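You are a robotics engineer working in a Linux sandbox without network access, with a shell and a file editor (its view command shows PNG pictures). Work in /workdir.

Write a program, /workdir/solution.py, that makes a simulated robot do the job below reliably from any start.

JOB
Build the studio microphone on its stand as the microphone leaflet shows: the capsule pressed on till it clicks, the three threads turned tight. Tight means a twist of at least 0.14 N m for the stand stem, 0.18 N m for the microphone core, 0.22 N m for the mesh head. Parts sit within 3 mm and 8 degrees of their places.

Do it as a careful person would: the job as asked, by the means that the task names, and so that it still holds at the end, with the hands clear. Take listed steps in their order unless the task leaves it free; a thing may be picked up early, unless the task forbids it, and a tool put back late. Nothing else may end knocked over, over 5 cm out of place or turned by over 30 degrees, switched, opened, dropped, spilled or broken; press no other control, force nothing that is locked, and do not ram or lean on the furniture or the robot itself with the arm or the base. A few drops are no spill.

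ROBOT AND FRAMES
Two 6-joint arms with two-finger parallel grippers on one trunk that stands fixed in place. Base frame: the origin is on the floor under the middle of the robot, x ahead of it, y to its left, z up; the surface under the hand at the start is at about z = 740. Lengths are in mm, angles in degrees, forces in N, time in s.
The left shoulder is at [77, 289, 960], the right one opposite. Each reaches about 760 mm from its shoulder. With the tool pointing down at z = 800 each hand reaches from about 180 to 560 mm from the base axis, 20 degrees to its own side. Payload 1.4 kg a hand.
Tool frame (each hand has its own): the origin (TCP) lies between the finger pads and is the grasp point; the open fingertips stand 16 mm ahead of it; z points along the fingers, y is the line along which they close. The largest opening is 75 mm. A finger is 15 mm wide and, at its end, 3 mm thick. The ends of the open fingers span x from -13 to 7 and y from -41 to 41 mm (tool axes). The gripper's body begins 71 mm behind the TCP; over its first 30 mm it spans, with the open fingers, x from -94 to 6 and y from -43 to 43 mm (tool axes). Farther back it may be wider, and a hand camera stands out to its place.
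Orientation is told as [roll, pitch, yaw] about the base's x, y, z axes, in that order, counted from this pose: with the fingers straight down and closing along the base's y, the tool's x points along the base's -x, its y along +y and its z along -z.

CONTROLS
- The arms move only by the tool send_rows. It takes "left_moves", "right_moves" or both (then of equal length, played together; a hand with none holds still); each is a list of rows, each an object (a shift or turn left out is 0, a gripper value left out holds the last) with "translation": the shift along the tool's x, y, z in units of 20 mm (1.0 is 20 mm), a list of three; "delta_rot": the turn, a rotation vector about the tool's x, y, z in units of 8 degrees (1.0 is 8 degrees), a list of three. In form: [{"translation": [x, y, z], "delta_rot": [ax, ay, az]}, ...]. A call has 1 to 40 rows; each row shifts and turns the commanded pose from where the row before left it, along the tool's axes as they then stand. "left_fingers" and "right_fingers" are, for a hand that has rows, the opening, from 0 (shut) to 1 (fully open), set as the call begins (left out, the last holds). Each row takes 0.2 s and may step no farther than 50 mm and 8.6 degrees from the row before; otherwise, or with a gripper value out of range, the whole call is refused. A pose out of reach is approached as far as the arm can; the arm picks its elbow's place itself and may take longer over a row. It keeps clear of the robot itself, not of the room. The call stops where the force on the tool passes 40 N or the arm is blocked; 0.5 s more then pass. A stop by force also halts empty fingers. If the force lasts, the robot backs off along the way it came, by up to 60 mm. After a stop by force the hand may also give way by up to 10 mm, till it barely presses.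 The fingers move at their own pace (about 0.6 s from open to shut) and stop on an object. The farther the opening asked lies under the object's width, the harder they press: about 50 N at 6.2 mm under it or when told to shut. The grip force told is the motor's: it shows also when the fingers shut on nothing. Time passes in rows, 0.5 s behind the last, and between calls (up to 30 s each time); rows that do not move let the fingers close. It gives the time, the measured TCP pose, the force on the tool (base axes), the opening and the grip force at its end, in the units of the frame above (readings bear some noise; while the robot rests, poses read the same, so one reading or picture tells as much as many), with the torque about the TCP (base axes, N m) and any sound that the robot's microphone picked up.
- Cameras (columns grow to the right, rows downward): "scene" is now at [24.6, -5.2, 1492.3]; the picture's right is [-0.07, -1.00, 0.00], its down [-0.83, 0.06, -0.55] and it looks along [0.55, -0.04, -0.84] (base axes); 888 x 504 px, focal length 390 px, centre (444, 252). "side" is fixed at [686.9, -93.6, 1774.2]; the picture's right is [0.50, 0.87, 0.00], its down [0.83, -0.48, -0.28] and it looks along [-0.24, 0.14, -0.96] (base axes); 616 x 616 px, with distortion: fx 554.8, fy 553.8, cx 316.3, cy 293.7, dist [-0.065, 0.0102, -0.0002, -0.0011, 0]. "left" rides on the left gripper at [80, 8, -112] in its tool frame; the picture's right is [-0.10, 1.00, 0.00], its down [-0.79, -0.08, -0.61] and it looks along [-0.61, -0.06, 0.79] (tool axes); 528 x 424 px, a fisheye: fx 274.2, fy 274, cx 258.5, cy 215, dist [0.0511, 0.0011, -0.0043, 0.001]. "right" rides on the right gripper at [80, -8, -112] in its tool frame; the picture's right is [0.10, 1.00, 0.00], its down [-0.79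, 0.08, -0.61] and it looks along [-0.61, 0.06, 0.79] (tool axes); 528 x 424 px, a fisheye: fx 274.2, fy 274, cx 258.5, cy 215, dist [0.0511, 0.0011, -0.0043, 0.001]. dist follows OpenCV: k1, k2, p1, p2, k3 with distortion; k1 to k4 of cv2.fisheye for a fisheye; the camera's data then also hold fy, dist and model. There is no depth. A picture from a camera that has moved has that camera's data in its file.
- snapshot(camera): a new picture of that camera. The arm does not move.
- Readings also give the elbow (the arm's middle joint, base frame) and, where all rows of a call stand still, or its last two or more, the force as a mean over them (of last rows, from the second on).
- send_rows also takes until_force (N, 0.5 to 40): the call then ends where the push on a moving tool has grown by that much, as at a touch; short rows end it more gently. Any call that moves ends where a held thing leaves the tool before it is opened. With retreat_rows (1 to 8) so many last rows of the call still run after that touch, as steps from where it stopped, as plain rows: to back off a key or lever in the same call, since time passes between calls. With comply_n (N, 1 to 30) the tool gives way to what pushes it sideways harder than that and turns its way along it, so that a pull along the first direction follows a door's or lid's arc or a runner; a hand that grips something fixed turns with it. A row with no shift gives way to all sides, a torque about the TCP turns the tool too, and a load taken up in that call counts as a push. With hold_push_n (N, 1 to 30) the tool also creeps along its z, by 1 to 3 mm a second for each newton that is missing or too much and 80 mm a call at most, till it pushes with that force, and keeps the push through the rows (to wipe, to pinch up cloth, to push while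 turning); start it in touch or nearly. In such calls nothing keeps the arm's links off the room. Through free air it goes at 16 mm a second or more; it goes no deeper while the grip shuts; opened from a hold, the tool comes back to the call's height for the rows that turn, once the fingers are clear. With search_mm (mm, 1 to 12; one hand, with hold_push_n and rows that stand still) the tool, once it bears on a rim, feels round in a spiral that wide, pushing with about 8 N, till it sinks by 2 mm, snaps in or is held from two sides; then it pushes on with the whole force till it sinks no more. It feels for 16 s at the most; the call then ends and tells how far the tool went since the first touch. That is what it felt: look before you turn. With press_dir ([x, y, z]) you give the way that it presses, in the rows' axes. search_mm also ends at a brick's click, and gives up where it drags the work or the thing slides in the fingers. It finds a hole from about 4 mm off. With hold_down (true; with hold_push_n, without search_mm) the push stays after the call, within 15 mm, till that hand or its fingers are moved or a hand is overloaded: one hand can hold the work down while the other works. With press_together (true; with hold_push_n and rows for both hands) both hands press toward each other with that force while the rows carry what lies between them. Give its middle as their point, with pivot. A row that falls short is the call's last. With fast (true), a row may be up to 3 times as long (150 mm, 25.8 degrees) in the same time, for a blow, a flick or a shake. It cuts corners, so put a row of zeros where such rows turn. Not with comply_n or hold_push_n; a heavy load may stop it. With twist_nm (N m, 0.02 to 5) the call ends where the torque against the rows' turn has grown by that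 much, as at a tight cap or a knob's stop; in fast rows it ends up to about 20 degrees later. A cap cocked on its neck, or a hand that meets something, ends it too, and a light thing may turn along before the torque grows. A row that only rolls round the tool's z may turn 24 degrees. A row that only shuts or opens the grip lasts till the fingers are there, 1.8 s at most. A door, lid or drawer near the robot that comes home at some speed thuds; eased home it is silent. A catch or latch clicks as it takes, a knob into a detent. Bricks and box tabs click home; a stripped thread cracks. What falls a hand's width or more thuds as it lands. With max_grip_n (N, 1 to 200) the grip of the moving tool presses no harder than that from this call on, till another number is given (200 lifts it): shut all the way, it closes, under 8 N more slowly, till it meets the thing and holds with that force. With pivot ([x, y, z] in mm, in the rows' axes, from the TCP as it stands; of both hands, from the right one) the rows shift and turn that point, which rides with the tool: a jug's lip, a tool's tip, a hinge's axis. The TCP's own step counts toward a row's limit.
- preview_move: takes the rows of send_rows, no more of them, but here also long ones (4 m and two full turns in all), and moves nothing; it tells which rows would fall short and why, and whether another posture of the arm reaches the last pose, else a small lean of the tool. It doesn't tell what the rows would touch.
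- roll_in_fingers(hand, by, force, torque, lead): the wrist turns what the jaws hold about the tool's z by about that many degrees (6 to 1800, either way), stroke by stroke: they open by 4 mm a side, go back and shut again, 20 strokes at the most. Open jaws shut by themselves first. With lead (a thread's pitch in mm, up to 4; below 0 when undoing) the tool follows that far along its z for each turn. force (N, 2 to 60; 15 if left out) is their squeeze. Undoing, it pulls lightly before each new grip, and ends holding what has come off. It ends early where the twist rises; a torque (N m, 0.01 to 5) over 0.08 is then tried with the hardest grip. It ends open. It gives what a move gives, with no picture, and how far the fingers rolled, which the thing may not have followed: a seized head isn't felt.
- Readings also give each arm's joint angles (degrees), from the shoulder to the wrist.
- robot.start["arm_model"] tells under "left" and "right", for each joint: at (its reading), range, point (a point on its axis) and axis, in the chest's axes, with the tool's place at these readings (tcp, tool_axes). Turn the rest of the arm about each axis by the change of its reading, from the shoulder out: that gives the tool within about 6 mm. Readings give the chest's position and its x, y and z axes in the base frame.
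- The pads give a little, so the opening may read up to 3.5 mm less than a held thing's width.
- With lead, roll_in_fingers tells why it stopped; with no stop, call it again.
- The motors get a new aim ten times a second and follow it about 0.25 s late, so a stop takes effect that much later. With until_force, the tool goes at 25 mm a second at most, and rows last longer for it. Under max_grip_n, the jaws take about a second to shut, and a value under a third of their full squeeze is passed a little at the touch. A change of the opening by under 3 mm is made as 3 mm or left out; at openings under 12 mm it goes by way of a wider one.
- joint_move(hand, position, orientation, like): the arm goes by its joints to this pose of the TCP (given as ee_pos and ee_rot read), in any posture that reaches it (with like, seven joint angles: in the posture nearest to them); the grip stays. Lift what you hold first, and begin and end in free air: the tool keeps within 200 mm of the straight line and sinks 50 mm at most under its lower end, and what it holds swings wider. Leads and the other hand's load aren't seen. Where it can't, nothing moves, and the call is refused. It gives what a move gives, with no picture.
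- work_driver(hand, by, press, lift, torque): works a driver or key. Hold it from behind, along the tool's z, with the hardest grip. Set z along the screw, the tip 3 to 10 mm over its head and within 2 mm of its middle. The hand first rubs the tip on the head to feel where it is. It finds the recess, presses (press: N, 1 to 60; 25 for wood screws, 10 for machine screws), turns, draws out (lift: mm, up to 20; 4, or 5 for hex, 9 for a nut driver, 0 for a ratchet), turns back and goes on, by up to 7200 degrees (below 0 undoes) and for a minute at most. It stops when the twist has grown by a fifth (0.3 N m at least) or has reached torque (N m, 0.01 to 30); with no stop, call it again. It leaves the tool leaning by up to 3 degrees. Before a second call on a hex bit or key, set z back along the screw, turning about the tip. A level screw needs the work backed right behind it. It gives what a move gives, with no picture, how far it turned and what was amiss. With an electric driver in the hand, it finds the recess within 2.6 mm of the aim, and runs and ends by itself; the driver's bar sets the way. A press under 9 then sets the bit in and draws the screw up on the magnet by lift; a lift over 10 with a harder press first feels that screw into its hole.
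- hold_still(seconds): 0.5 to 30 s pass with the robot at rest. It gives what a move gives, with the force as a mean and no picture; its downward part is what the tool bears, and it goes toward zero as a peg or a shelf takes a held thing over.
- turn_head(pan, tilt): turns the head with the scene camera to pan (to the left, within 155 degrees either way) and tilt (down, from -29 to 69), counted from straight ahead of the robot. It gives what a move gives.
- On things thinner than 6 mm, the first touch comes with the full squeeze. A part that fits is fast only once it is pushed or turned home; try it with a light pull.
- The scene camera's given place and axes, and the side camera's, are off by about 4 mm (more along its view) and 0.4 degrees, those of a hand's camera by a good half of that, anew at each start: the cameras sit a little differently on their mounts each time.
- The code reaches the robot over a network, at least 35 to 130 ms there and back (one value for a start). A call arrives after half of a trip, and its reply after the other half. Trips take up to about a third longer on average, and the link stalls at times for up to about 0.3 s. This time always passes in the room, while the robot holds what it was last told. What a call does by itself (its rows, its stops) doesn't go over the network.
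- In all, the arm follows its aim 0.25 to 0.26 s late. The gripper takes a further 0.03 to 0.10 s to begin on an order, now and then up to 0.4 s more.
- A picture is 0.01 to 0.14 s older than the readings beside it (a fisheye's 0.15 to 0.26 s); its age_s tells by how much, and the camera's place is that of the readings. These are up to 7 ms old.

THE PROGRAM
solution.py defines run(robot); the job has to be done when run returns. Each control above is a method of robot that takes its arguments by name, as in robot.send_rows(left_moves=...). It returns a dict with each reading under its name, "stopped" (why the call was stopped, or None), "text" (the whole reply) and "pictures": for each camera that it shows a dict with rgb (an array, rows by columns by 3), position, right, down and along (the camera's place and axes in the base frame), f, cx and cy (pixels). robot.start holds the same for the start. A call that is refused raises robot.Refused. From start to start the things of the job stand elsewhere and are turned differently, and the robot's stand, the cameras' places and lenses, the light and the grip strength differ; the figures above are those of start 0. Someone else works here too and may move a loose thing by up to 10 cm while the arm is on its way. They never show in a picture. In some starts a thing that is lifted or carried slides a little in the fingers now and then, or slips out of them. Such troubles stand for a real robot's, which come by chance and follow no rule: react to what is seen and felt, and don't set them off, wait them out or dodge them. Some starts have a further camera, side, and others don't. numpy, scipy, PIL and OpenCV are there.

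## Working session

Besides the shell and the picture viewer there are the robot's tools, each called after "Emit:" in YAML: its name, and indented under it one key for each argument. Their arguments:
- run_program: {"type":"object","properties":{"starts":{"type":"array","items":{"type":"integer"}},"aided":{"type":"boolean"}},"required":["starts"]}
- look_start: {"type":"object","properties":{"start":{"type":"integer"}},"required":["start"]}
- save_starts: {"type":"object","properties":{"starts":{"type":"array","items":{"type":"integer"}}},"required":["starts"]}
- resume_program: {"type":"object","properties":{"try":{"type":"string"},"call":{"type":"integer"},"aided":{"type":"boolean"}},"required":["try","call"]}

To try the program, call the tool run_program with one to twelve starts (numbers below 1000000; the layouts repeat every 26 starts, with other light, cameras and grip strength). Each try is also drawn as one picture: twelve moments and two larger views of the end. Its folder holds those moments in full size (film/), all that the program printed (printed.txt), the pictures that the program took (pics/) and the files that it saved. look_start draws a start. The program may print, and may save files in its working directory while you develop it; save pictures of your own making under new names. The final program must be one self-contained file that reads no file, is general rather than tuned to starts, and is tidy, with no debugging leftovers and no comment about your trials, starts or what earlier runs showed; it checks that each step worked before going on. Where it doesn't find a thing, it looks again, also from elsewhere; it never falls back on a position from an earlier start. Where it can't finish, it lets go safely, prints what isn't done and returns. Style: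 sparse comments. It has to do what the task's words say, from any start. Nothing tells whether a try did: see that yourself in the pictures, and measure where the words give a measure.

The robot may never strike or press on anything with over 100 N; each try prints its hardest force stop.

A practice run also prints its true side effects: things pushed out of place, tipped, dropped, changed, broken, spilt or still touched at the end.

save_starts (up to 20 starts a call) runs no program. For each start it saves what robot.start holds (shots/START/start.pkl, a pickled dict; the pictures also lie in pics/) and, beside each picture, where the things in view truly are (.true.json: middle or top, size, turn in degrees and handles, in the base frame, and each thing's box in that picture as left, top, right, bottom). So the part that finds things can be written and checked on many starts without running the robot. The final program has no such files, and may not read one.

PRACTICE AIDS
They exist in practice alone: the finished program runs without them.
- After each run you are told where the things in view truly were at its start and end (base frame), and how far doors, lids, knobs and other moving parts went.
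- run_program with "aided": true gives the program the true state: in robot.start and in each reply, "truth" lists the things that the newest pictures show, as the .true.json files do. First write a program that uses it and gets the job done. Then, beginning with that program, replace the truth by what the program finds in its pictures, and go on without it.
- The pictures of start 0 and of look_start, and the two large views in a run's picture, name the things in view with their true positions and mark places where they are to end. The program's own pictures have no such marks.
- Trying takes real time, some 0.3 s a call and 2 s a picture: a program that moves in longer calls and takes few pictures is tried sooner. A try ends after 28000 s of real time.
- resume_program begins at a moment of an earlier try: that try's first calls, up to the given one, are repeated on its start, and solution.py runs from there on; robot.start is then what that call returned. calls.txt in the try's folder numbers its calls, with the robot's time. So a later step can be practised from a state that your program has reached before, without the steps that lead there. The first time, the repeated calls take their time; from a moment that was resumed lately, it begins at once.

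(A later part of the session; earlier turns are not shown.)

```bash
cd /workdir; wc -l src/*.py; ls
```

```text
   215 src/10_geometry.py
   240 src/20_camera.py
   186 src/30_parts.py
    73 src/35_room.py
   395 src/37_sight.py
   360 src/40_arm.py
   165 src/50_grasp.py
   198 src/60_bench.py
   301 src/70_steps.py
  2133 total
__pycache__
build.py
collect.py
colours.pkl
cols.npy
data.py
det_close.pkl
det_head.pkl
dev.py
devrun.py
devsol.py
ed.py
exp.py
fake.py
fing.npy
fits.pkl
gt.pkl
kin.py
lg.py
mic.py
mont.py
old
ov.py
pic.py
pics
runs
shots
solution.py
src
start0
t1.py
t10.py
t11.py
t12.py
t13.py
t14.py
t15.py
t16.py
t17.py
t18.py
t2.py
t20.py
t21.py
t22.py
t23.py
t24.py
t25.py
t26.py
t27.py
t28.py
t3.py
t30.py
t31.py
t32.py
t33.py
t34.py
t35.py
t36.py
t37.py
t38.out
t38.py
t4.py
t40.py
t41.py
t42.py
t43.py
t44.py
t45.py
t46.py
t47.py
t5.py
t6.py
t7.py
t8.py
t9.py
vis0.py
x_stem.py
xs.py
```

```bash
cd /workdir; cat src/70_steps.py
```

```text
# ---------------------------------------------------------------- assembly

# The twist (N m, as reckoned from the wrist's give) at which a thread is tight with some to spare.
TIGHT = 0.38
# How far a thread is sure to run freely, and the finest step in turning it.
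THREAD, NOTCH = 1050, 2.5
# Where to aim, off the seen axis, on each try to enter a part.
PECKS = np.vstack([np.zeros((2, 3)), 1.3 * heading(np.arange(0, 360, 90.0))])


def combinations(*values):
    return np.c_[tuple(grid(*values))].astype(float)


# How a part may have slid between the pads, and how it may have stuck on the stand.
SLIPS = combinations(np.arange(-12, 13, 1.5), [0], np.arange(-12, 13, 1.5), [0], np.arange(-24, 25, 4), [0])
TILTS = np.arange(-16, 17, 4)


class Assembly(Bench):
    """The steps of the leaflet."""

    def seat_costs(self, part, grips, height, rise):
        """For each arm, grip and spin, how awkward it is to hold the part at this height over its seat."""
        layout, T = self.layout, self.layout.seat(part, height)
        below = [solid for other in layout.stack() if other is not part for solid in other.solids()]
        costs = np.vstack([reach_costs(arm, part.spins, [T], grips, self.solids(part), layout.board, rise) for arm in self.arms])
        return costs + np.array([[0 if shuts_freely(part, T, grip, below) else np.inf] for grip in grips])

    def entry_costs(self, part, grips):
        unseen = np.array([[3 * (not -5 < grip.lean < 65 and part is not self.layout.shield)] for grip in grips])
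        return self.seat_costs(part, grips, part.play, part.over + 10 - part.play) + unseen

    def offset(self, part, T):
        """How far the part at T is off its seat's axis, how high over the seat, and how much it tilts."""
        T = inverse(self.layout.seat(part)) @ T
        return norm(T[:2, 3]), T[2, 3], angle_between(T[:3, 2], Z)

    def attend(self, arm, part, height):
        """Brings the other hand's camera to where it sees the joint from the side."""
        helper, layout = self.other(arm), self.layout
        screens = layout.solids(*layout.stack()) + arm.solids()
        helper.fingers(70)
        self.face(helper, layout.seat(part, height)[:3, 3], 170, screens, carry(arm.pose, [CAMERA_PLACE])[0], 25)

    def watch(self, hands, part, T):
        """Pictures from these hands, each lined up on the edges where the part at T enters."""
        layout, views = self.layout, [self.look(hand) for hand in hands]
        below = [other for other in layout.stack() if other is not part]
        for hand, view in zip(hands, views):
            hand.model.displace(anchor(view, below, part.solids(T), layout.seat(part, part.entry)[:3, 3]))
            weigh_looks(view, layout.board, [])
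        return views, [solid for other in below for solid in other.solids()]

    def gauge(self, arm):
        """Sees how the held part stands to the stack, and corrects the grip by that."""
        part = arm.part
        views, below = self.watch([arm, self.other(arm)], part, arm.held_pose)
        spread = np.array([2, 1, 2, 0.7, 3, 0.7 * (part is self.layout.shield)])
        side = np.cross(arm.pose[:3, 1], arm.held_pose[:3, 2])
        find = fit_free(views, part, arm.pose @ squared(arm.grip.H, arm.grip).H, side, below, spread, SLIPS)
        if find.edges < 0.35:
            raise Trouble("the %s doesn't show in the hand as it should" % part.name)
        H = inverse(arm.pose) @ find.pose
        arm.grip = squared(H, arm.grip)._replace(H=H)
        return find.pose

    def inspect(self, arm, part):
        """Sees how the part sits on the stand. Gives its height over the seat and its tilt."""
        if norm(arm.pose[:3, 3] - part.middle()) > 200:
            self.attend(self.other(arm), part, part.height / 2)
        self.attend(arm, part, part.height / 2)
        views, below = self.watch([arm, self.other(arm)], part, part.pose)
        far = combinations([0], [0], np.arange(-1, part.over + 3), TILTS, TILTS, [0])
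        find = fit_free(views, part, self.layout.seat(part), X, below, np.array([0.7, 0.7, 3, 2, 2, 0]), far)
        if find.edges < 0.35 or find.colour < -1:
            part.pose, part.fitted = None, False
            raise Trouble("the %s is not on the stand" % part.name)
        part.pose = find.pose
        return self.offset(part, find.pose)[1:]

    def line_up(self, arm, aim):
        """Brings the held part to the pose aim, by sight."""
        for _ in range(4):
            seen = self.gauge(arm)
            T = tool_like(arm.part, aim, arm.grip.H, arm.pose)
            way = arm.model.joints(straight(arm.pose, T))
            if arm.chain.room(way).min() < 0.5 or arm.gap(way, self.obstacles(arm), arm.opening).min() < 0:
                raise Trouble("the %s can't be lined up in this grip" % arm.part.name)
            if norm(seen[:3, 3] - aim[:3, 3]) > 4:
                arm.glide(way)
            arm.settle(T, 0.6, tip=arm.grip.H)
            if norm(seen[:3, 3] - aim[:3, 3]) < 2.5:
                break

    def lower(self, arm, aside, force):
        """Lets the held part down till it rests, or bears this force."""
        part, push = arm.part, 0.0
        height = self.offset(part, arm.held_pose)[1]
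        while height > part.play + 0.5 and push <= force:
            step = 3 if height > part.entry - 6 else 7
            aim = shift(aside) @ self.layout.seat(part, max(height - step, part.play - 1.2))
            q = arm.model.joints(tool_like(part, aim, arm.grip.H, arm.pose))
            arm.glide(q[None] + arm.lean(q, -push * Z), 0.3)
            last, height = height, self.offset(part, arm.held_pose)[1]
            push = push + 1.5 if last - height < 0.8 else max(0, push - 0.75)

    def leave(self, arm):
        """Lets go of the part on the stand."""
        part = arm.part
        part.pose, part.fitted, part.doubt = self.layout.seat(part, part.play), True, 0
        part.turned, part.clicked = 0, False
        arm.release()
        self.rise(arm, 50)

    def put_on(self, part):
        """Fetches the part and sets it on the stand. Gives the arm, which then hovers over it."""
        layout = self.layout
        arm = self.fetch(part, self.entry_costs(part, grips_of(part)).min(-1))
        spin = part.spins[self.entry_costs(part, [arm.grip])[self.arms.index(arm), 0].argmin()]
        self.hover(arm, tool_for(layout.seat(part, part.over + 8), spin, arm.grip.H), 10)
        self.attend(arm, part, part.entry)
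        for aside in PECKS:
            self.line_up(arm, shift(aside) @ layout.seat(part, part.entry + 4))
            self.lower(arm, aside, 1.5 if part.height < 15 else 4.5)
            off, height, tilt = self.offset(part, self.gauge(arm))
            if height < max(part.play + 1.5, part.entry - 4) and off < 2.5:
                self.leave(arm)
                return arm
            arm.line(lifted(arm.pose, part.entry + 6 - height), 0.3)
        raise Trouble("the %s doesn't enter" % part.name)

    def regrips(self, part, height):
        """Upright grips on the part as it sits on the stand, and their costs for each arm and spin."""
        grips = [grip for grip in grips_of(part) if -5 < grip.lean < 65]
        costs = self.seat_costs(part, grips, height, 0) + np.array([[grip.cost] for grip in grips])
        if not np.isfinite(costs.min()):
            raise Trouble("no hand reaches the %s on the stand" % part.name)
        return grips, costs

    def reach(self, arm, part, grip, T):
        """Brings the open fingers round the part on the stand."""
        arm.fingers(grip.width + 2 * MARGIN)
        self.hover(arm, T, 60)
        self.watch([arm], part, part.pose)
        self.descend(arm, T, 60)

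    def stroke(self, arm, part, way, pace):
        """Turns the part along way, pressing lightly, till it is tight; pace at a time where the thread may end.

        Gives the waypoint reached, and whether it is tight.
        """
        at, twist = 0, 0
        while at < len(way) - 1 and twist < TIGHT:
            step = NOTCH if twist > 0.2 else np.clip(THREAD - part.turned, pace, 30)
            last, at = at, min(len(way) - 1, at + int(step / NOTCH))
            part.turned += NOTCH * (at - last)
            arm.run([q + arm.lean(q, -3 * Z) for q in way[at:last:-3][::-1]])
            twist = -arm.effort()[5]
        return at, twist >= TIGHT

    def screw(self, arm, part):
        """Turns the part, grip by grip, till it is tight twice running, and checks that it is down."""
        grips, costs = self.regrips(part, 2)
        spans = strokes(costs)
        costs = 300 / (spans + 1) + np.array([[grip.cost + abs(grip.lean - 10) / 25] for grip in grips])
        hand, index, spin = cheapest(costs)
        arm, grip, angles = self.arms[hand], grips[index], np.arange(5, spans[hand, index, spin] - 4, NOTCH)
        if len(angles) * NOTCH < 30:
            raise Trouble("no hand has room to turn the %s" % part.name)
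        tools = tool_for(self.layout.seat(part, 2), part.spins[spin] - angles, grip.H)
        at, tight, limit = len(tools) // 2, 0, part.turned + 1.5 * THREAD
        self.reach(arm, part, grip, tools[at])
        while tight < 2 and part.turned < limit:
            way = arm.model.joints(tools)
            arm.glide(way[at::-1], 1)
            arm.settle(tools[0], 1.5, 1)
            arm.squeeze(min(45, 1100 / grip.width), grip.width)
            at, stopped = self.stroke(arm, part, way, NOTCH * (2 - tight))
            arm.release()
            tight = stopped * (1 + tight * (at * NOTCH < 45))
        self.rise(arm, 60)
        height, tilt = self.inspect(arm, part)
        if tight < 2 or height > 2.2 or tilt > 5:
            raise Trouble("the %s is not screwed down tight" % part.name)

    def push(self, part):
        """Takes hold of the part on the stand and pushes it down, harder each time, till it clicks. Gives the arm."""
        grips, costs = self.regrips(part, part.play)
        tools = tool_for(self.layout.seat(part, part.play), part.spins, np.array([grip.H for grip in grips])[:, None])
        for hand, index, spin in np.argwhere(np.isfinite(costs)):
            arm = self.arms[hand]
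            q = arm.model.joints(tools[index, spin])
            lead = arm.lean(q, -36 * Z)
            costs[hand, index, spin] += norm(lead) / 10 + max(0, 5 - arm.chain.room(q + lead))
        hand, index, spin = cheapest(costs)
        arm = self.arms[hand]
        self.reach(arm, part, grips[index], tools[index, spin])
        arm.squeeze(45, grips[index].width)
        rest, ramp = arm.q, np.interp(np.arange(1, 24), [0, 10, 13, 21], [0, 1, 1, 0])
        for force in (22, 28, 33):
            with suppress(Trouble):
                arm.run(rest + np.outer(ramp, arm.lean(rest, -force * Z)))
            part.clicked = any(sound in str(arm.reply.get("heard")) for sound in ("snap", "click"))
            if part.clicked or arm.reply["stopped"]:
                break
        arm.release()
        self.rise(arm, 50)
        return arm

    def press(self, arm, part):
        """Presses the part on, and checks that it has clicked or else is plainly down."""
        height, tilt = self.inspect(arm if part.clicked else self.push(part), part)
        if height > (2.5 if part.clicked else 0.6):
            part.clicked = False
            raise Trouble("the %s is not pressed home" % part.name)

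    def seat_down(self, arm, part):
        """Sees that a loose-fitting part is down. Where it is cocked, the pads square it and it slides on."""
        for attempt in range(5):
            height, tilt = self.inspect(arm, part)
            if height < 2 and tilt < 5:
                return
            height = max(0, self.offset(part, shift(part.middle() - part.height / 2 * Z))[1])
            grips, costs = self.regrips(part, height)
            lean = bearing(part.pose[:3, 2] @ self.layout.seat(part)[:3, :3]) + 45 * (attempt > 1) * attempt
            costs = costs + 3 * np.cos(np.radians(part.spins - lean)) ** 2
            hand, index, spin = cheapest(costs)
            arm, T = self.arms[hand], self.layout.seat(part, height)
            self.reach(arm, part, grips[index], tool_for(T, part.spins[spin], grips[index].H))
            part.pose, part.fitted = T, False
            arm.take(part, grips[index])
            self.lower(arm, np.zeros(3), 1.5 * (1 + attempt))
            self.leave(arm)
        raise Trouble("the %s doesn't go down" % part.name)

    def let_go(self, arm):
        """Leaves a held part on the stand if it has entered, and else on the board; then clears the hand."""
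        part, layout = arm.part, self.layout
        if part is not None and arm.opening > 1.5:
            arm.grip = arm.grip._replace(width=arm.opening)
            off, height, _ = self.offset(part, arm.held_pose)
            if off < 4 and height < part.entry - 2:
                return self.leave(arm)
            self.rise(arm, 30)
            return self.put_down(arm, resting_places(part, layout.board, self.solids(), [arm]))
        if arm.shut:
            arm.release()
        self.rise(arm, 50)

    def withdraw(self):
        """Empties both hands and parks them."""
        for arm in self.arms:
            if not arm.parked() or arm.part is not None:
                with suppress(Trouble):
                    self.let_go(arm)
        for arm in self.arms:
            with suppress(Trouble):
                self.park(arm)
        for arm in self.arms:
            self.park(arm)
            arm.go_home()

    def fit(self, part, finish):
        """One step of the leaflet, with several tries."""
        self.failed = []
        for _ in range(4):
            try:
                finish(self.arms[0] if part.fitted else self.put_on(part), part)
                part.pose = self.layout.seat(part)
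                return
            except Trouble as trouble:
                print("Trying again:", trouble)
                self.withdraw()
        raise Trouble("the %s could not be fitted" % part.name)

    def build(self, done):
        self.begin()
        steps = self.screw, self.seat_down, self.screw, self.seat_down, self.seat_down, self.press, self.screw, self.seat_down
        for part, finish in zip(self.layout.parts, steps):
            if done:
                self.survey()
            self.fit(part, finish)
            done.append(part.name)


def run(robot):
    job, done = Assembly(robot), []
    try:
        job.build(done)
    except (Trouble, robot.Refused) as trouble:
        print("Not done: %s. Still to fit: %s." % (trouble, ", ".join(p.name for p in make_parts()[1 + len(done):])))
    else:
        print("The microphone is built.")
    if job.layout is not None:
        try:
            job.withdraw()
        except (Trouble, robot.Refused) as trouble:
            print("The hands are not parked: %s." % trouble)
```

```bash
cd /workdir; cat src/40_arm.py src/50_grasp.py
```

```text
# ---------------------------------------------------------------- arms

PARK = {"left": [280, 450, 1000], "right": [280, -450, 1000]}
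STIFFNESS = np.radians([80, 80, 80, 10, 10, 10])
FRICTION = np.array([0.15, 0.34, 0.22, 0.17, 0.17, 0.17])
LEVERS = np.array([8.0, 8, 7, 4, 3, 2])
SHAKE = np.outer(np.r_[0, 10:-1:-1] / 10 * (-1) ** np.arange(12), [0.45, 1.0, -0.7, 0.5, -0.45, 0.45])
FINGER_RIDGE = np.array([[5.8, 3.5, 12], [5.8, 4.2, 7.5], [5.8, 5.3, 0.7], [5.8, 7.7, -12.2], [5.8, 9.5, -17.4],
                         [5.8, 13.7, -27], [5.8, 17.2, -35.8], [5.8, 21.9, -47]])
FINGER_BACK = np.array([[-3, 0.3, 15.2], [-8.1, 0.3, 13.2], [-13.5, 0.3, 7.3], [-21.7, 0.45, -1.6], [-28.7, 0.9, -11],
                        [-36.3, 1.4, -19.9]])
CAMERA_PLACE = np.array([79.5, 7.8, -111.9])
CAMERA_AXES = np.array([[-0.0976, -0.7872, -0.609], [0.9952, -0.0771, -0.0598], [0.0001, -0.6119, 0.791]])


def finger_outline(opening):
    edges = []
    for sign in (1, -1):
        for line, outward in ((FINGER_RIDGE, sign * Y), (FINGER_BACK, Z - 3 * sign * Y)):
            points, tangents = polyline((line + [0, opening / 2, 0]) * [1, sign, 1], 3)
            edges.append((points, tangents, np.tile(unit(outward), (len(points), 1)), np.zeros(len(points), bool)))
    return joined(edges)


class Calibration:
    """How the hand and its camera truly lie for given readings, as a Kalman filter fed by pictures."""

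    OFFSET, ROOT, SAG, MOUNT, LOCAL = slice(0, 6), slice(6, 9), slice(9, 13), slice(13, 19), slice(19, 25)
    SPREAD = np.r_[1, 1, 1, 1.8, 1.8, 2, 7, 7, 5, 0.05, 0.1, 0.3, 0.3, 2.2, 2.2, 2.2, 0.3, 0.3, 0.3,
                   1.0, 1.0, 1.3, 0.25, 0.25, 0.3]
    PLAY = 0.12

    def __init__(self, chain, side):
        self.chain = chain
        self.x = np.zeros(len(self.SPREAD))
        self.x[self.SAG] = 0.02, 0.1, 0.1, 0
        self.P = np.diag(self.SPREAD ** 2)
        self.slack = 0.0
        mirror = np.array([1, 1 if side == "left" else -1, 1])
        axes = mirror[:, None] * CAMERA_AXES * [mirror[1], 1, 1]
        self.nominal_mount = pose(Rotation.from_matrix(axes).as_matrix(), CAMERA_PLACE * mirror)

    def _bend(self, q, x):
        bend = x[..., self.OFFSET].copy() + 0 * q
        bend[..., 0] -= self.slack
        bend[..., 1:5] += x[..., self.SAG] * self.chain.gravity(q)
        return bend

    def tool(self, q, x=None):
        x = self.x if x is None else x
        return nudge(shift(x[..., self.ROOT]) @ self.chain.tool(q + self._bend(q, x)), x[..., self.LOCAL])

    def joints(self, T):
        """The readings at which the tool truly has the poses T."""
        true = self.chain.joints(shift(-self.x[self.ROOT]) @ nudge(T, -self.x[self.LOCAL]))
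        return true - self._bend(np.nan_to_num(true) - self.x[self.OFFSET], self.x)

    def mount(self, x=None):
        return nudge(self.nominal_mount, (self.x if x is None else x)[..., self.MOUNT])

    def displace(self, step):
        self.x[self.LOCAL][:3] += step

    def moved(self, change):
        self.slack = np.clip(self.slack + change[0], -self.PLAY, self.PLAY)
        keep = np.ones(len(self.x))
        keep[self.LOCAL] = np.exp(-norm(change) / 40 - 0.02)
        self.x *= keep
        self.P = self.P * np.outer(keep, keep) + np.diag((1 - keep ** 2) * self.SPREAD ** 2)

    def _learn(self, view, camera, locate, least, loose=()):
        view.T = camera(self.x)
        J = step_between(view.T, camera(self.x + 0.01 * np.eye(len(self.x)))).T / 0.01
        before = np.diag(np.r_[np.zeros(6), loose] ** 2)
        before[:6, :6] = J @ self.P @ J.T
        step, after, matched, is_loose = locate(before)
        good = matched.sum() >= least and step @ np.linalg.solve(before, step) < 40
        if good:
            gain = self.P @ J.T @ np.linalg.inv(before[:6, :6])
            self.x = self.x + gain @ step[:6]
            self.P = self.P - gain @ (before - after)[:6, :6] @ gain.T
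        view.T = camera(self.x)
        return (step[6:], np.sqrt(np.trace(after[6:, 6:])), (matched & is_loose).sum()) if good else None

    def learn_mount(self, view, opening):
        return self._learn(view, self.mount, lambda spread: view.locate(
            lambda: finger_outline(opening), -view.bright, -np.inf, spread), 45)

    def learn_place(self, view, q, board, base, doubt):
        """Learns from the board's edges. Gives the base's shift, the doubt left and its edges matched, or None."""
        return self._learn(view, lambda x: self.tool(q, x) @ self.mount(x),
                           lambda spread: locate_on_board(view, board, base, spread), 30, [doubt, doubt])


class Arm:
    """One arm with its hand. Poses handed in and out are true ones; the calibration stands between."""

    def __init__(self, robot, side):
        self.robot, self.side = robot, side
        self.chain = Chain(robot.start, side)
        self.model = Calibration(self.chain, side)
        self.q, self.drag, self.lead = None, np.zeros(6), np.zeros(6)
        self.shut, self.part, self.grip = False, None, None
        self.read(robot.start)
        self.command, self.home = self.q.copy(), self.chain.joints(pose(TOOL_DOWN, PARK[side]))

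    def read(self, reply):
        side = self.side
        R = Rotation.from_euler("xyz", reply[side + "_ee_rot"], degrees=True).as_matrix() @ TOOL_DOWN
        q = self.chain.joints(pose(R, reply[side + "_ee_pos"]))
        if self.q is not None:
            self.model.moved(q - self.q)
        self.q, self.reply, self.opening = q, reply, reply[side + "_gripper_width"]

    @property
    def pose(self):
        return self.model.tool(self.q)

    @property
    def held_pose(self):
        return self.pose @ self.grip.H

    def run(self, commands, opening=None, **options):
        """Plays joint commands, one a row, or more where a step would be too long."""
        q = np.vstack([self.command, commands])
        if np.isnan(q).any():
            raise Trouble("a pose is out of reach")
        steps = step_between(self.chain.tool(q[:-1]), self.chain.tool(q[1:]))
        counts = 1 + np.maximum(norm(steps[:, :3]) / 47, norm(steps[:, 3:]) / 8.2).astype(int)
        commands = np.vstack([np.linspace(a, b, n + 1)[1:] for a, b, n in zip(q, q[1:], counts)])
        if opening is not None:
            options[self.side + "_fingers"] = float(np.clip(opening / 75, 0, 1))
        for first in range(0, len(commands), 40):
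            chunk = np.vstack([self.command, commands[first:first + 40]])
            poses = self.chain.tool(chunk)
            steps = inverse(poses[:-1]) @ poses[1:]
            rows = [{"translation": (D[:3, 3] / 20).tolist(), "delta_rot": (turn_vector(D[:3, :3]) / 8).tolist()}
                    for D in steps]
            self.read(self.robot.send_rows(**{self.side + "_moves": rows}, **options))
            self.command = chunk[-1]
            for change in np.diff(chunk, axis=0):
                self.drag = np.clip(self.drag + change, -FRICTION, FRICTION)
            if self.reply["stopped"] or any(key.startswith(self.side + " hand out of reach") for key in self.reply):
                self.command = self.q.copy()
                raise Trouble("the %s hand was stopped: %s" % (self.side, self.reply["stopped"] or "out of reach"))
            if self.part is not None and not self.spans(self.grip.width):
                raise Trouble("the %s slipped in the fingers" % self.part.name)

    def spans(self, width):
        return max(width - 5.5, 1.5) < self.opening < width + 2.5

    def parked(self):
        return np.abs(self.q - self.home).max() < 3

    def go_home(self):
        """Goes to the parking place by the joints; the robot's command is then known exactly."""
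        self.read(self.robot.joint_move(hand=self.side, position=PARK[self.side], orientation=[0, 0, 0]))
        self.command = self.home.copy()

    def follow(self, waypoints, speed=1.0):
        """Moves through joint waypoints, easing in and out and lingering at corners."""
        q = np.vstack([self.command, waypoints])
        if np.isnan(q).any():
            raise Trouble("a pose is out of reach")
        q = np.vstack([np.linspace(a, b, int(np.abs(b - a).max()) + 2) for a, b in zip(q, q[1:])])
        poses = self.chain.tool(q)
        steps = step_between(poses[:-1], poses[1:])
        cost = np.max([norm(steps[:, :3]) / 38, norm(steps[:, 3:]) / 7.5, np.abs(np.diff(q, axis=0)).max(1) / 9], 0)
        if len(q) > 3:
            ways = unit(np.diff(q, axis=0) * LEVERS)
            cost[1:-1] += (cost[1:-1] < 1e-9) * (1 - dot(ways[:-2], ways[2:])) * speed * (norm(q[-1] - q[0]) > 5)
        time = np.r_[0, np.cumsum(cost / speed + 1e-9)]
        n = int(np.ceil(time[-1] + min(2, 2 * time[-1])))
        pace = np.minimum(1, np.minimum(np.arange(1, n + 1), np.arange(n, 0, -1)) / 2.9)
        at = np.cumsum(pace) / pace.sum() * time[-1]
        rows = np.array([np.interp(at, time, joint) for joint in q.T]).T
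        self.run(np.vstack([rows, rows[-1], rows[-1]]))

    def line(self, target, speed=1.0):
        self.follow(self.model.joints(straight(self.pose, target)), speed)

    def glide(self, waypoints, speed=0.4):
        """Follows a short way with the lead that the joints' friction and load call for."""
        self.follow(waypoints + self.lead + np.clip(waypoints - self.q, -FRICTION, FRICTION), speed)

    def settle(self, target, within=0.6, rounds=3, tip=np.eye(4)):
        """Trims the command till the readings show the tip at its target. A dying shake undoes the joints' friction."""
        trail = self.command - self.q - self.drag
        self.lead = np.clip(self.lead, trail - 0.3, trail + 0.3)
        for _ in range(rounds):
            miss = step_between(self.pose @ tip, target @ tip)
            if norm(miss[:2]) < within and abs(miss[2]) < 0.7 + within and norm(miss[3:]) < 1:
                break
            self.run(self.model.joints(target) + self.lead + SHAKE)
            self.drag = np.zeros(6)
            self.lead = np.clip(0.4 * self.lead + 0.6 * (self.command - self.q), -2.5, 2.5)

    def lean(self, q, force, torque=(0, 0, 0)):
        """The lead of the command with which the tool exerts this force (N) and torque (N m)."""
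        return self.chain.jacobian(q).T @ np.r_[np.degrees(force) / 1000, torque] / STIFFNESS

    def effort(self):
        """The likeliest force and torque that the tool exerts, from how far the joints trail their command."""
        A = self.chain.jacobian(self.q).T * np.r_[np.degrees([1e-3] * 3), 1, 1, 1]
        usual, noise = np.diag([3, 3, 5, 0.12, 0.12, 0.6]) ** 2, np.diag(0.2 * STIFFNESS) ** 2
        trail = self.command - self.q - self.drag
        return usual @ A.T @ np.linalg.solve(A @ usual @ A.T + noise, STIFFNESS * trail)

    def fingers(self, opening):
        if abs(opening - self.opening) > 3:
            self.run([self.command] * (2 + int(abs(opening - self.opening) / 15)), opening)

    def squeeze(self, force, width):
        self.shut = True
        self.run([self.command] * 6, 0, max_grip_n=force)
        if not self.spans(width):
            raise Trouble("a grip on %.0f mm closed to %.0f mm" % (width, self.opening))

    def take(self, part, grip):
        H = inverse(self.pose) @ part.pose
        self.squeeze(part.squeeze, grip.width)
        self.part, self.grip = part, squared(H, grip)
        part.pose, part.held = None, True

    def release(self):
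        """Stops pushing, then opens the fingers a little."""
        part, self.part, self.shut = self.part, None, False
        if part is not None:
            part.held = False
        opening = max(self.opening, self.grip.width if part else 0) + 2 * MARGIN + 1.5
        with suppress(Trouble):
            self.follow([self.q], 0.5)
        self.fingers(min(75, opening))

    def snapshot(self):
        return View(self.robot.snapshot(camera=self.side)["pictures"][self.side])

    def gap(self, q, solids, opening=None):
        """Clearance of the forearm and the hand at the joint angles q (n, 6): as it is, or empty and so far open."""
        balls = hand_balls(self.opening if opening is None else opening)
        if opening is None and self.part is not None:
            balls = np.vstack([balls, np.pad(carry(self.grip.H, self.part.points), [(0, 0), (0, 1)])])
        shoulder, elbow, fourth, centre, _ = self.chain.links(q)
        T, motor = self.model.tool(q), self.chain.motor(q)
        links = np.stack([fourth, (2 * fourth + elbow) / 3, (centre + 2 * motor) / 3, motor], 1)
        upper = shoulder[:, None] + np.linspace(-0.2, 1, 7)[:, None] * (elbow - shoulder)[:, None]
        own = norm(upper - carry(T, [CAMERA_PLACE * [1, 0, 1]])).min(1) - 88
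        return np.min([clearance(carry(T, balls[:, :3]), balls[:, 3], solids),
                       clearance(links, np.array([55.0, 55, 44, 44]), solids), np.where(own < 0, own, np.inf)], 0)

    def solids(self):
        """The arm as it stands, for the other one to keep clear of."""
        shoulder, elbow, fourth, centre, _ = self.chain.links(self.q)
        T, half = self.pose, self.opening / 2
        load = [] if self.part is None else self.part.solids(self.held_pose, 10)
        return [rod(shoulder, elbow, 45), rod(elbow, fourth, 50), rod(fourth, centre, 40),
                rod(centre, self.chain.motor(self.q), 35),
                box(T, [-94, -48, -200], [8, 48, -56], 10), box(T, [8, -20, -140], [105, 20, -95], 10),
                box(T, [-65, -half - 22, -56], [7, half + 22, -20], 10),
                box(T, [-32, -half - 8, -20], [7, half + 8, 16], 10)] + load

    def _raised(self, q):
        """Postures that lift the hand from q, drawing it back or tipping it up where the arm is too short."""
        T, found = self.model.tool(q), []
        back, tip = grid(np.arange(0, 161, 20.0), np.arange(0, 41, 5.0))
        order = np.argsort(back + 3 * tip)
        steps = np.c_[-np.outer(back, heading(q[0])), -np.outer(tip, heading(q[0] + 90))][order]
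        for up, drawn in ((25, 0), (50, 0), (90, 0), (150, 20), (220, 60), (40, 50), (120, 130), (260, 160)):
            options = self.model.joints(nudge(T, steps + np.r_[up * Z - drawn * heading(q[0]), 0, 0, 0]))
            found += list(options[self.chain.room(options) > 2][:1])
        return found

    def _escape(self, q, solids):
        """Postures that lead from q, step by step, to more room, and on upward from there."""
        draw, found = np.random.default_rng(0), [q]
        for _ in range(5):
            ways = found[-1] + np.linspace(0, 35, 6)[:, None, None] * unit(draw.normal(size=(120, 6))) / LEVERS
            gaps = self.gap(ways.reshape(-1, 6), solids).reshape(6, -1)
            gain = (gaps[-1] - gaps[0]) * (gaps.min(0) >= gaps[0]) * (self.chain.room(ways[-1]) > 1)
            if gaps[0, 0] > 30 or gain.max() < 1:
                break
            found.append(ways[-1, gain.argmax()])
        return found[1:] + self._raised(found[-1]) * (len(found) > 1)

    def route(self, goal, solids):
        """Joint waypoints that lead to goal clear of the solids: the shortest way through a few drawn postures."""
        ends = np.array([self.q, goal])
        tight = self.gap(ends, solids)

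        def free(q, margin):
            away = norm((q[:, None] - ends) * LEVERS)
            return self.gap(q, solids) > np.minimum(margin, (tight - 0.7 + away / 6).min(1))

        draw = np.random.default_rng(0)
        seeds = np.array([q for end in ends for q in self._raised(end) + self._escape(end, solids)] + list(ends))
        share = draw.random((500, 1))
        drawn = share * draw.choice(seeds, 500) + (1 - share) * draw.choice(seeds, 500)
        drawn += draw.normal(size=(500, 6)) * [4, 12, 10, 14, 10, 10] - [0, 8, 0, 8, 0, 0]
        drawn = drawn[self.chain.room(drawn) > 3]
        for margin in (28, 15, 5):
            nodes = np.vstack([ends, seeds[:-2][free(seeds[:-2], margin)], drawn[free(drawn, margin + 8)][:70]])
            lengths, sound = norm((nodes[:, None] - nodes) * LEVERS) + 30, set()
            for _ in range(250):
                before = dijkstra(lengths, indices=1, return_predecessors=True)[1]
                if before[0] < 0:
                    break
                path = [0]
                while path[-1] != 1:
                    path.append(before[path[-1]])
                for a, b in set(zip(path, path[1:])) - sound:
                    if free(np.linspace(nodes[a], nodes[b], int(lengths[a, b] / 5)), margin).all():
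                        sound.add((a, b))
                    else:
                        lengths[a, b] = lengths[b, a] = np.inf
                if sound.issuperset(zip(path, path[1:])):
                    return nodes[path[1:]]
        raise Trouble("the %s hand has no free way" % self.side)

    def way_out(self, T, height, solids):
        """Joint waypoints, from T on, that draw the hand clear within the plane of its pads, upward if it can."""
        closing, best, merit = T[:3, 1], None, 0
        up, home = (unit(way - dot(way, closing) * closing) for way in (Z, unit((self.chain.root - T[:3, 3]) * [1, 1, 0])))
        back = unit(-T[:3, 2] + dot(T[:3, 2], up) * up)
        ways = [up, up + 0.3 * home, up + 0.5 * back, up + 0.7 * home, up + 1.2 * back, 1.2 * back + 0.3 * up, -1.2 * T[:3, 2]]
        share = np.linspace(0, 1, int(height / 3) + 2)[:, None]
        for tip, way in itertools.product((0, 8, -8, 18, -18), ways):
            q = self.model.joints(nudge(T, share * np.r_[height * way, tip * closing]))
            q = q[np.minimum.accumulate(self.chain.room(q)) > 0.5]
            gaps = self.gap(q, solids)
            q = q[np.minimum.accumulate(gaps) > np.minimum(gaps[:1], 6) - 1]
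            score = len(q) / len(share) + (len(q) > 0 and (self.part is not None or gaps[len(q) - 1] > 10))
            if score > merit:
                best, merit = q, score
            if merit == 2:
                break
        if best is None:
            raise Trouble("a pose is out of reach")
        return best

    def vantage(self, point, distance, solids, screens, shun=None, rise=52):
        """Joint angles for a look at point past the screens, and its cost; across the sight from shun, if given."""
        side, up, low, far = grid(np.arange(0, 360, 15.0), np.arange(5, 81, 10.0), np.array([-10.0, 2, 14, 26]),
                                  np.array([1, 1.25, 1.6, 2.1]))
        sight = aim(side, 90 - up)[..., 2]
        R = aim(side, 90 - up + low - 37.7)
        q = self.model.joints(pose(R, point - (distance * far)[:, None] * sight - R @ self.model.mount()[:3, 3]))
        cost = norm(q - self.q) / 150 + np.abs(up - rise) / 25 + np.abs(low - 12) / 25 + 2.5 * np.log(far)
        cost += np.maximum(0, 1 - self.chain.room(q) / 15)
        if shun is not None:
            cost += 4 * np.cos(np.radians(side - bearing(point - shun))) ** 2
        keep = np.flatnonzero(self.chain.room(q) > 4)
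        keep = keep[self.gap(q[keep], solids) > 18]
        if not len(keep):
            return None, np.inf
        rays = point - (np.linspace(0.12, 1, 36) * distance * far[keep, None])[..., None] * sight[keep, None]
        free = clearance(rays, np.zeros(36), [screen._replace(pad=0) for screen in screens])
        cost = cost[keep] + np.clip(14 - free, 0, 20) / 3
        return q[keep[cost.argmin()]], cost.min()


# ---------------------------------------------------------------- choosing grips

# H is the part's pose in the tool's frame, lean its tilt there, cost what the grip's weakness costs.
Grip = namedtuple("Grip", "H lean width cost")
# start is the part's pose, and spin and askew (a pose in the tool's frame) tell how the open fingers come round it.
Move = namedtuple("Move", "arm grip start spin askew target")
REGRIP_COST = 1.5


@cache
def grips_of(part):
    """Grips across the part's walls; the part leans in the plane of the pads."""
    grips = []
    for band, lean in itertools.product(part.bands, np.arange(-140, 141, 5.0)):
        R = about(Y, 180 + lean)
        inward, up = -R[:, 0], R[:, 2]
        wall = np.arange(band.low + 0.5, band.high)
        corner = np.array([PAD_FRONT if lean >= 0 else -8, 0, 16])
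        hand, fingers = hand_balls(2 * band.radius + 2 * MARGIN), hand_balls(2 * band.radius + 2.5)
        found = []
        for low, offset in itertools.product(np.arange(band.low - 14, band.high, 2.0), np.arange(-12, 13, 2.0)):
            H = pose(R @ about(Z, band.spin), corner + offset * inward - low * up)
            line = H[:3, 3] + wall[:, None] * up + np.outer([-2, 0, 2], inward)[:, None]
            touch = ((line[..., 0] > -9) & (line[..., 0] < 6.5) & (line[..., 2] > -12) & (line[..., 2] < 15.5)).sum(1).min()
            lever = abs(low + 8 - part.height / 2) * min(part.radius, 22) / 2000
            found.append((low, offset, H, 3 * max(0, 1 - touch / 18) ** 2 + lever if touch >= 4 else np.inf))
        for _, group in itertools.groupby(found, lambda grip: (grip[0] + 4) // max(2, min(part.height // 7, 12))):
            _, _, H, cost = min(group, key=lambda grip: grip[3] + 0.02 * abs(grip[1]))
            if (np.isfinite(cost) and clearance(hand[None, :, :3], hand[:, 3], part.solids(H))[0] > 2
                    and clearance(fingers[None, :, :3], fingers[:, 3], part.solids(H))[0] > 1):
                grips.append(Grip(H, lean, 2 * band.radius, cost))
    return grips


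def squared(H, grip):
    """The pose H in the tool's frame, once the pads have closed on the part as in grip."""
    lean = np.degrees(np.arctan2(-H[0, 2], -H[2, 2]))
    return grip._replace(H=pose(about(Y, lean - grip.lean) @ grip.H[:3, :3], H[:3, 3] * [1, 0, 1]), lean=lean)


def askew(grip, angle):
    """The grip with the pads at an angle to the part's walls; they square the part as they close."""
    origin, axis = grip.H[:3, 3], grip.H[:3, 2]
    return grip._replace(H=swing(origin + axis * dot(8 * Z - origin, axis), np.cross(Y, axis), angle) @ grip.H)


def tool_for(T, spin, H):
    return T @ pose(about(Z, spin)) @ inverse(H)


def tool_like(part, T, H, old):
    """The tool pose that has the part at T in the grip H and closes most nearly as old does."""
    spin = bearing(old[:3, 1] @ T[:3, :3]) - bearing(Y @ H[:3, :3])
    return tool_for(T, spin * (len(part.spins) > 1), H)


def lifted(T, height):
    """Tool poses raised within the plane of the pads."""
    closing = T[..., :3, 1]
    return shift(np.asarray(height)[..., None] * unit(Z - closing[..., 2:] * closing)) @ T


def posture_cost(arm, T, solids, floors, opening, rise):
    """How awkward it is to have the tool at the poses T (n, 4, 4) and to rise from there."""
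    cost = np.full(len(T), np.inf)
    balls = hand_balls(opening)
    at = np.flatnonzero((T[:, 2, :3] @ balls[:, :3].T - balls[:, 3]).min(1) + T[:, 2, 3] > TABLE_Z)
    at = at[arm.chain.room(arm.chain.joints(T[at])) > -5]
    q = arm.model.joints(T[at])
    room = np.minimum(arm.chain.room(q), arm.chain.room(arm.model.joints(lifted(T[at], rise))))
    at, q, room = at[room > 2], q[room > 2], room[room > 2]
    low = clearance(carry(T[at], balls[:, :3]), balls[:, 3], floors)
    at, q, room, low = (values[low > 0.6] for values in (at, q, room, low))
    gap, far = arm.gap(q, solids, opening), norm((T[at, :3, 3] - arm.chain.root)[:, :2])
    clear = at[gap > 0.5]
    above, behind = (arm.gap(np.nan_to_num(arm.model.joints(out)), solids, opening)
                     for out in (lifted(T[clear], 25), T[clear] @ shift(-30 * Z)))
    gap[gap > 0.5] = np.minimum(gap[gap > 0.5], np.maximum(above, behind))
    cost[at] = np.where(gap > 0.5, 2 * np.maximum(0, 1 - room / 15) ** 2 + 2 * np.maximum(0, 1 - gap / 12) ** 2
                        + 0.7 * np.maximum(0, 1 - low / 4) + 2 * T[at, 2, 1] ** 2
                        + (q[:, 4] / 110) ** 2 + (q[:, 5] / 200) ** 2 + np.maximum(0, far - 500) / 130, np.inf)
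    return cost


def reach_costs(arm, spins, poses, grips, solids, board, rise=30):
    """The cost for each pose of a part, each grip and each spin about the part's axis."""
    costs = np.empty((len(poses), len(grips), len(spins)))
    widths = np.array([grip.width for grip in grips])
    for width in np.unique(widths):
        tools = tool_for(pose(), spins, np.array([grip.H for grip in grips if grip.width == width])[:, None])
        for cost, T in zip(costs, poses):
            cost[widths == width] = posture_cost(arm, T @ tools.reshape(-1, 4, 4), solids, floors(board),
                                                 width + 2 * MARGIN, rise).reshape(tools.shape[:2])
    return costs


def shuts_freely(part, T, grip, solids):
    """Whether the fingers can close on the part at T without meeting these solids."""
    balls = hand_balls(grip.width)
    return clearance(carry(tool_for(T, 0, grip.H), balls[:, :3])[None], balls[:, 3], solids)[0] > 0.5


def strokes(costs, limit=3.5):
    """For each spin, through how many degrees the hand can turn clockwise from there."""
    free, left = costs < limit, np.zeros(costs.shape)
    for _ in range(costs.shape[-1]):
        left = np.where(free & np.roll(free, 1, -1), np.roll(left, 1, -1) + 360 / costs.shape[-1], 0)
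    return left


def resting_places(part, board, solids, arms):
    """Poses, upright and lying, at free spots of the board within easy reach."""
    size = part.size
    x, y = grid(*[np.arange(size + 8 - half, half - size - 7, 10.0) for half in BOARD_HALF])
    spots = carry(board, np.c_[x, y, 0 * x + 12])
    free = clearance(spots[:, None], np.zeros(1), solids, size + 45) - size
    cost = np.min([np.abs(norm(spots[:, :2] - arm.chain.root[:2]) - 330) for arm in arms], 0) / 4 - free
    cost[free < 12] = np.inf
    poses = []
    while np.isfinite(cost.min()) and len(poses) < 8:
        spot = spots[cost.argmin()]
        cost[norm(spots - spot) < 75] = np.inf
        axes = np.vstack([Z, heading(np.arange(0, 360, 45.0))]) if part.height > 15 else Z[None]
        poses.append(part.rest(part.around(spot, axes), board))
    return np.vstack(poses) if poses else np.zeros((0, 4, 4))


def plan_move(part, grips, arms, finish, board, solids, shunned=()):
    """The next move of the part: straight to its place (target None), or to a resting place for a better grip.

    finish gives, for each arm and grip, the cost of putting the part in its place.
    """
    weak = np.array([grip.cost for grip in grips])
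    poses = np.array([part.pose] + [part.flipped(part.pose)] * part.either_way)
    picks, angles = [], []
    for angle in (0, -7, 7, -14, 14) if len(part.spins) > 1 else (0,):
        slanted, near = [askew(grip, angle) for grip in grips], solids + part.solids(pad=2) * bool(angle)
        picks.append([reach_costs(arm, part.spins, poses, slanted, near, board) for arm in arms])
        angles.append(angle)
        if np.min(picks[0]) < 2:
            break
    picks = np.array(picks)
    tried = [[sum(move.arm is arm and abs(move.grip.lean - grip.lean) < 15 for move in shunned) for grip in grips]
             for arm in arms]
    start = picks.min((0, 2, 4)) + weak + tried
    total, targets = (start + finish)[None], [None]
    if total.min() > 2 * REGRIP_COST:
        places = resting_places(part, board, solids, arms)
        there = np.full((len(places),) + start.shape, np.inf)
        for hand, arm in enumerate(arms):
            useful = np.union1d(np.argsort(start[hand])[:110], np.argsort(finish[hand] + weak)[:60])
            there[:, hand, useful] = reach_costs(arm, part.spins[::2], places, [grips[k] for k in useful], solids, board).min(-1)
        left = (there + weak + finish).min((1, 2)) + REGRIP_COST
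        for _ in range(2):
            onward = np.minimum(finish, (there + left[:, None, None]).min(0, initial=np.inf))
            left = (there + weak + onward).min((1, 2)) + REGRIP_COST
        total, targets = np.vstack([total, start + there + left[:, None, None]]), targets + list(places)
    if not np.isfinite(total.min()):
        raise Trouble("no grip on the %s leads to its place" % part.name)
    target, arm, grip = cheapest(total)
    global LAST; LAST = total.min(), start[arm, grip], picks[:, arm, :, grip].min()
    slant, way, spin = cheapest(picks[:, arm, :, grip])
    return Move(arms[arm], grips[grip], poses[way], part.spins[spin], askew(grips[grip], angles[slant]).H, targets[target])
```

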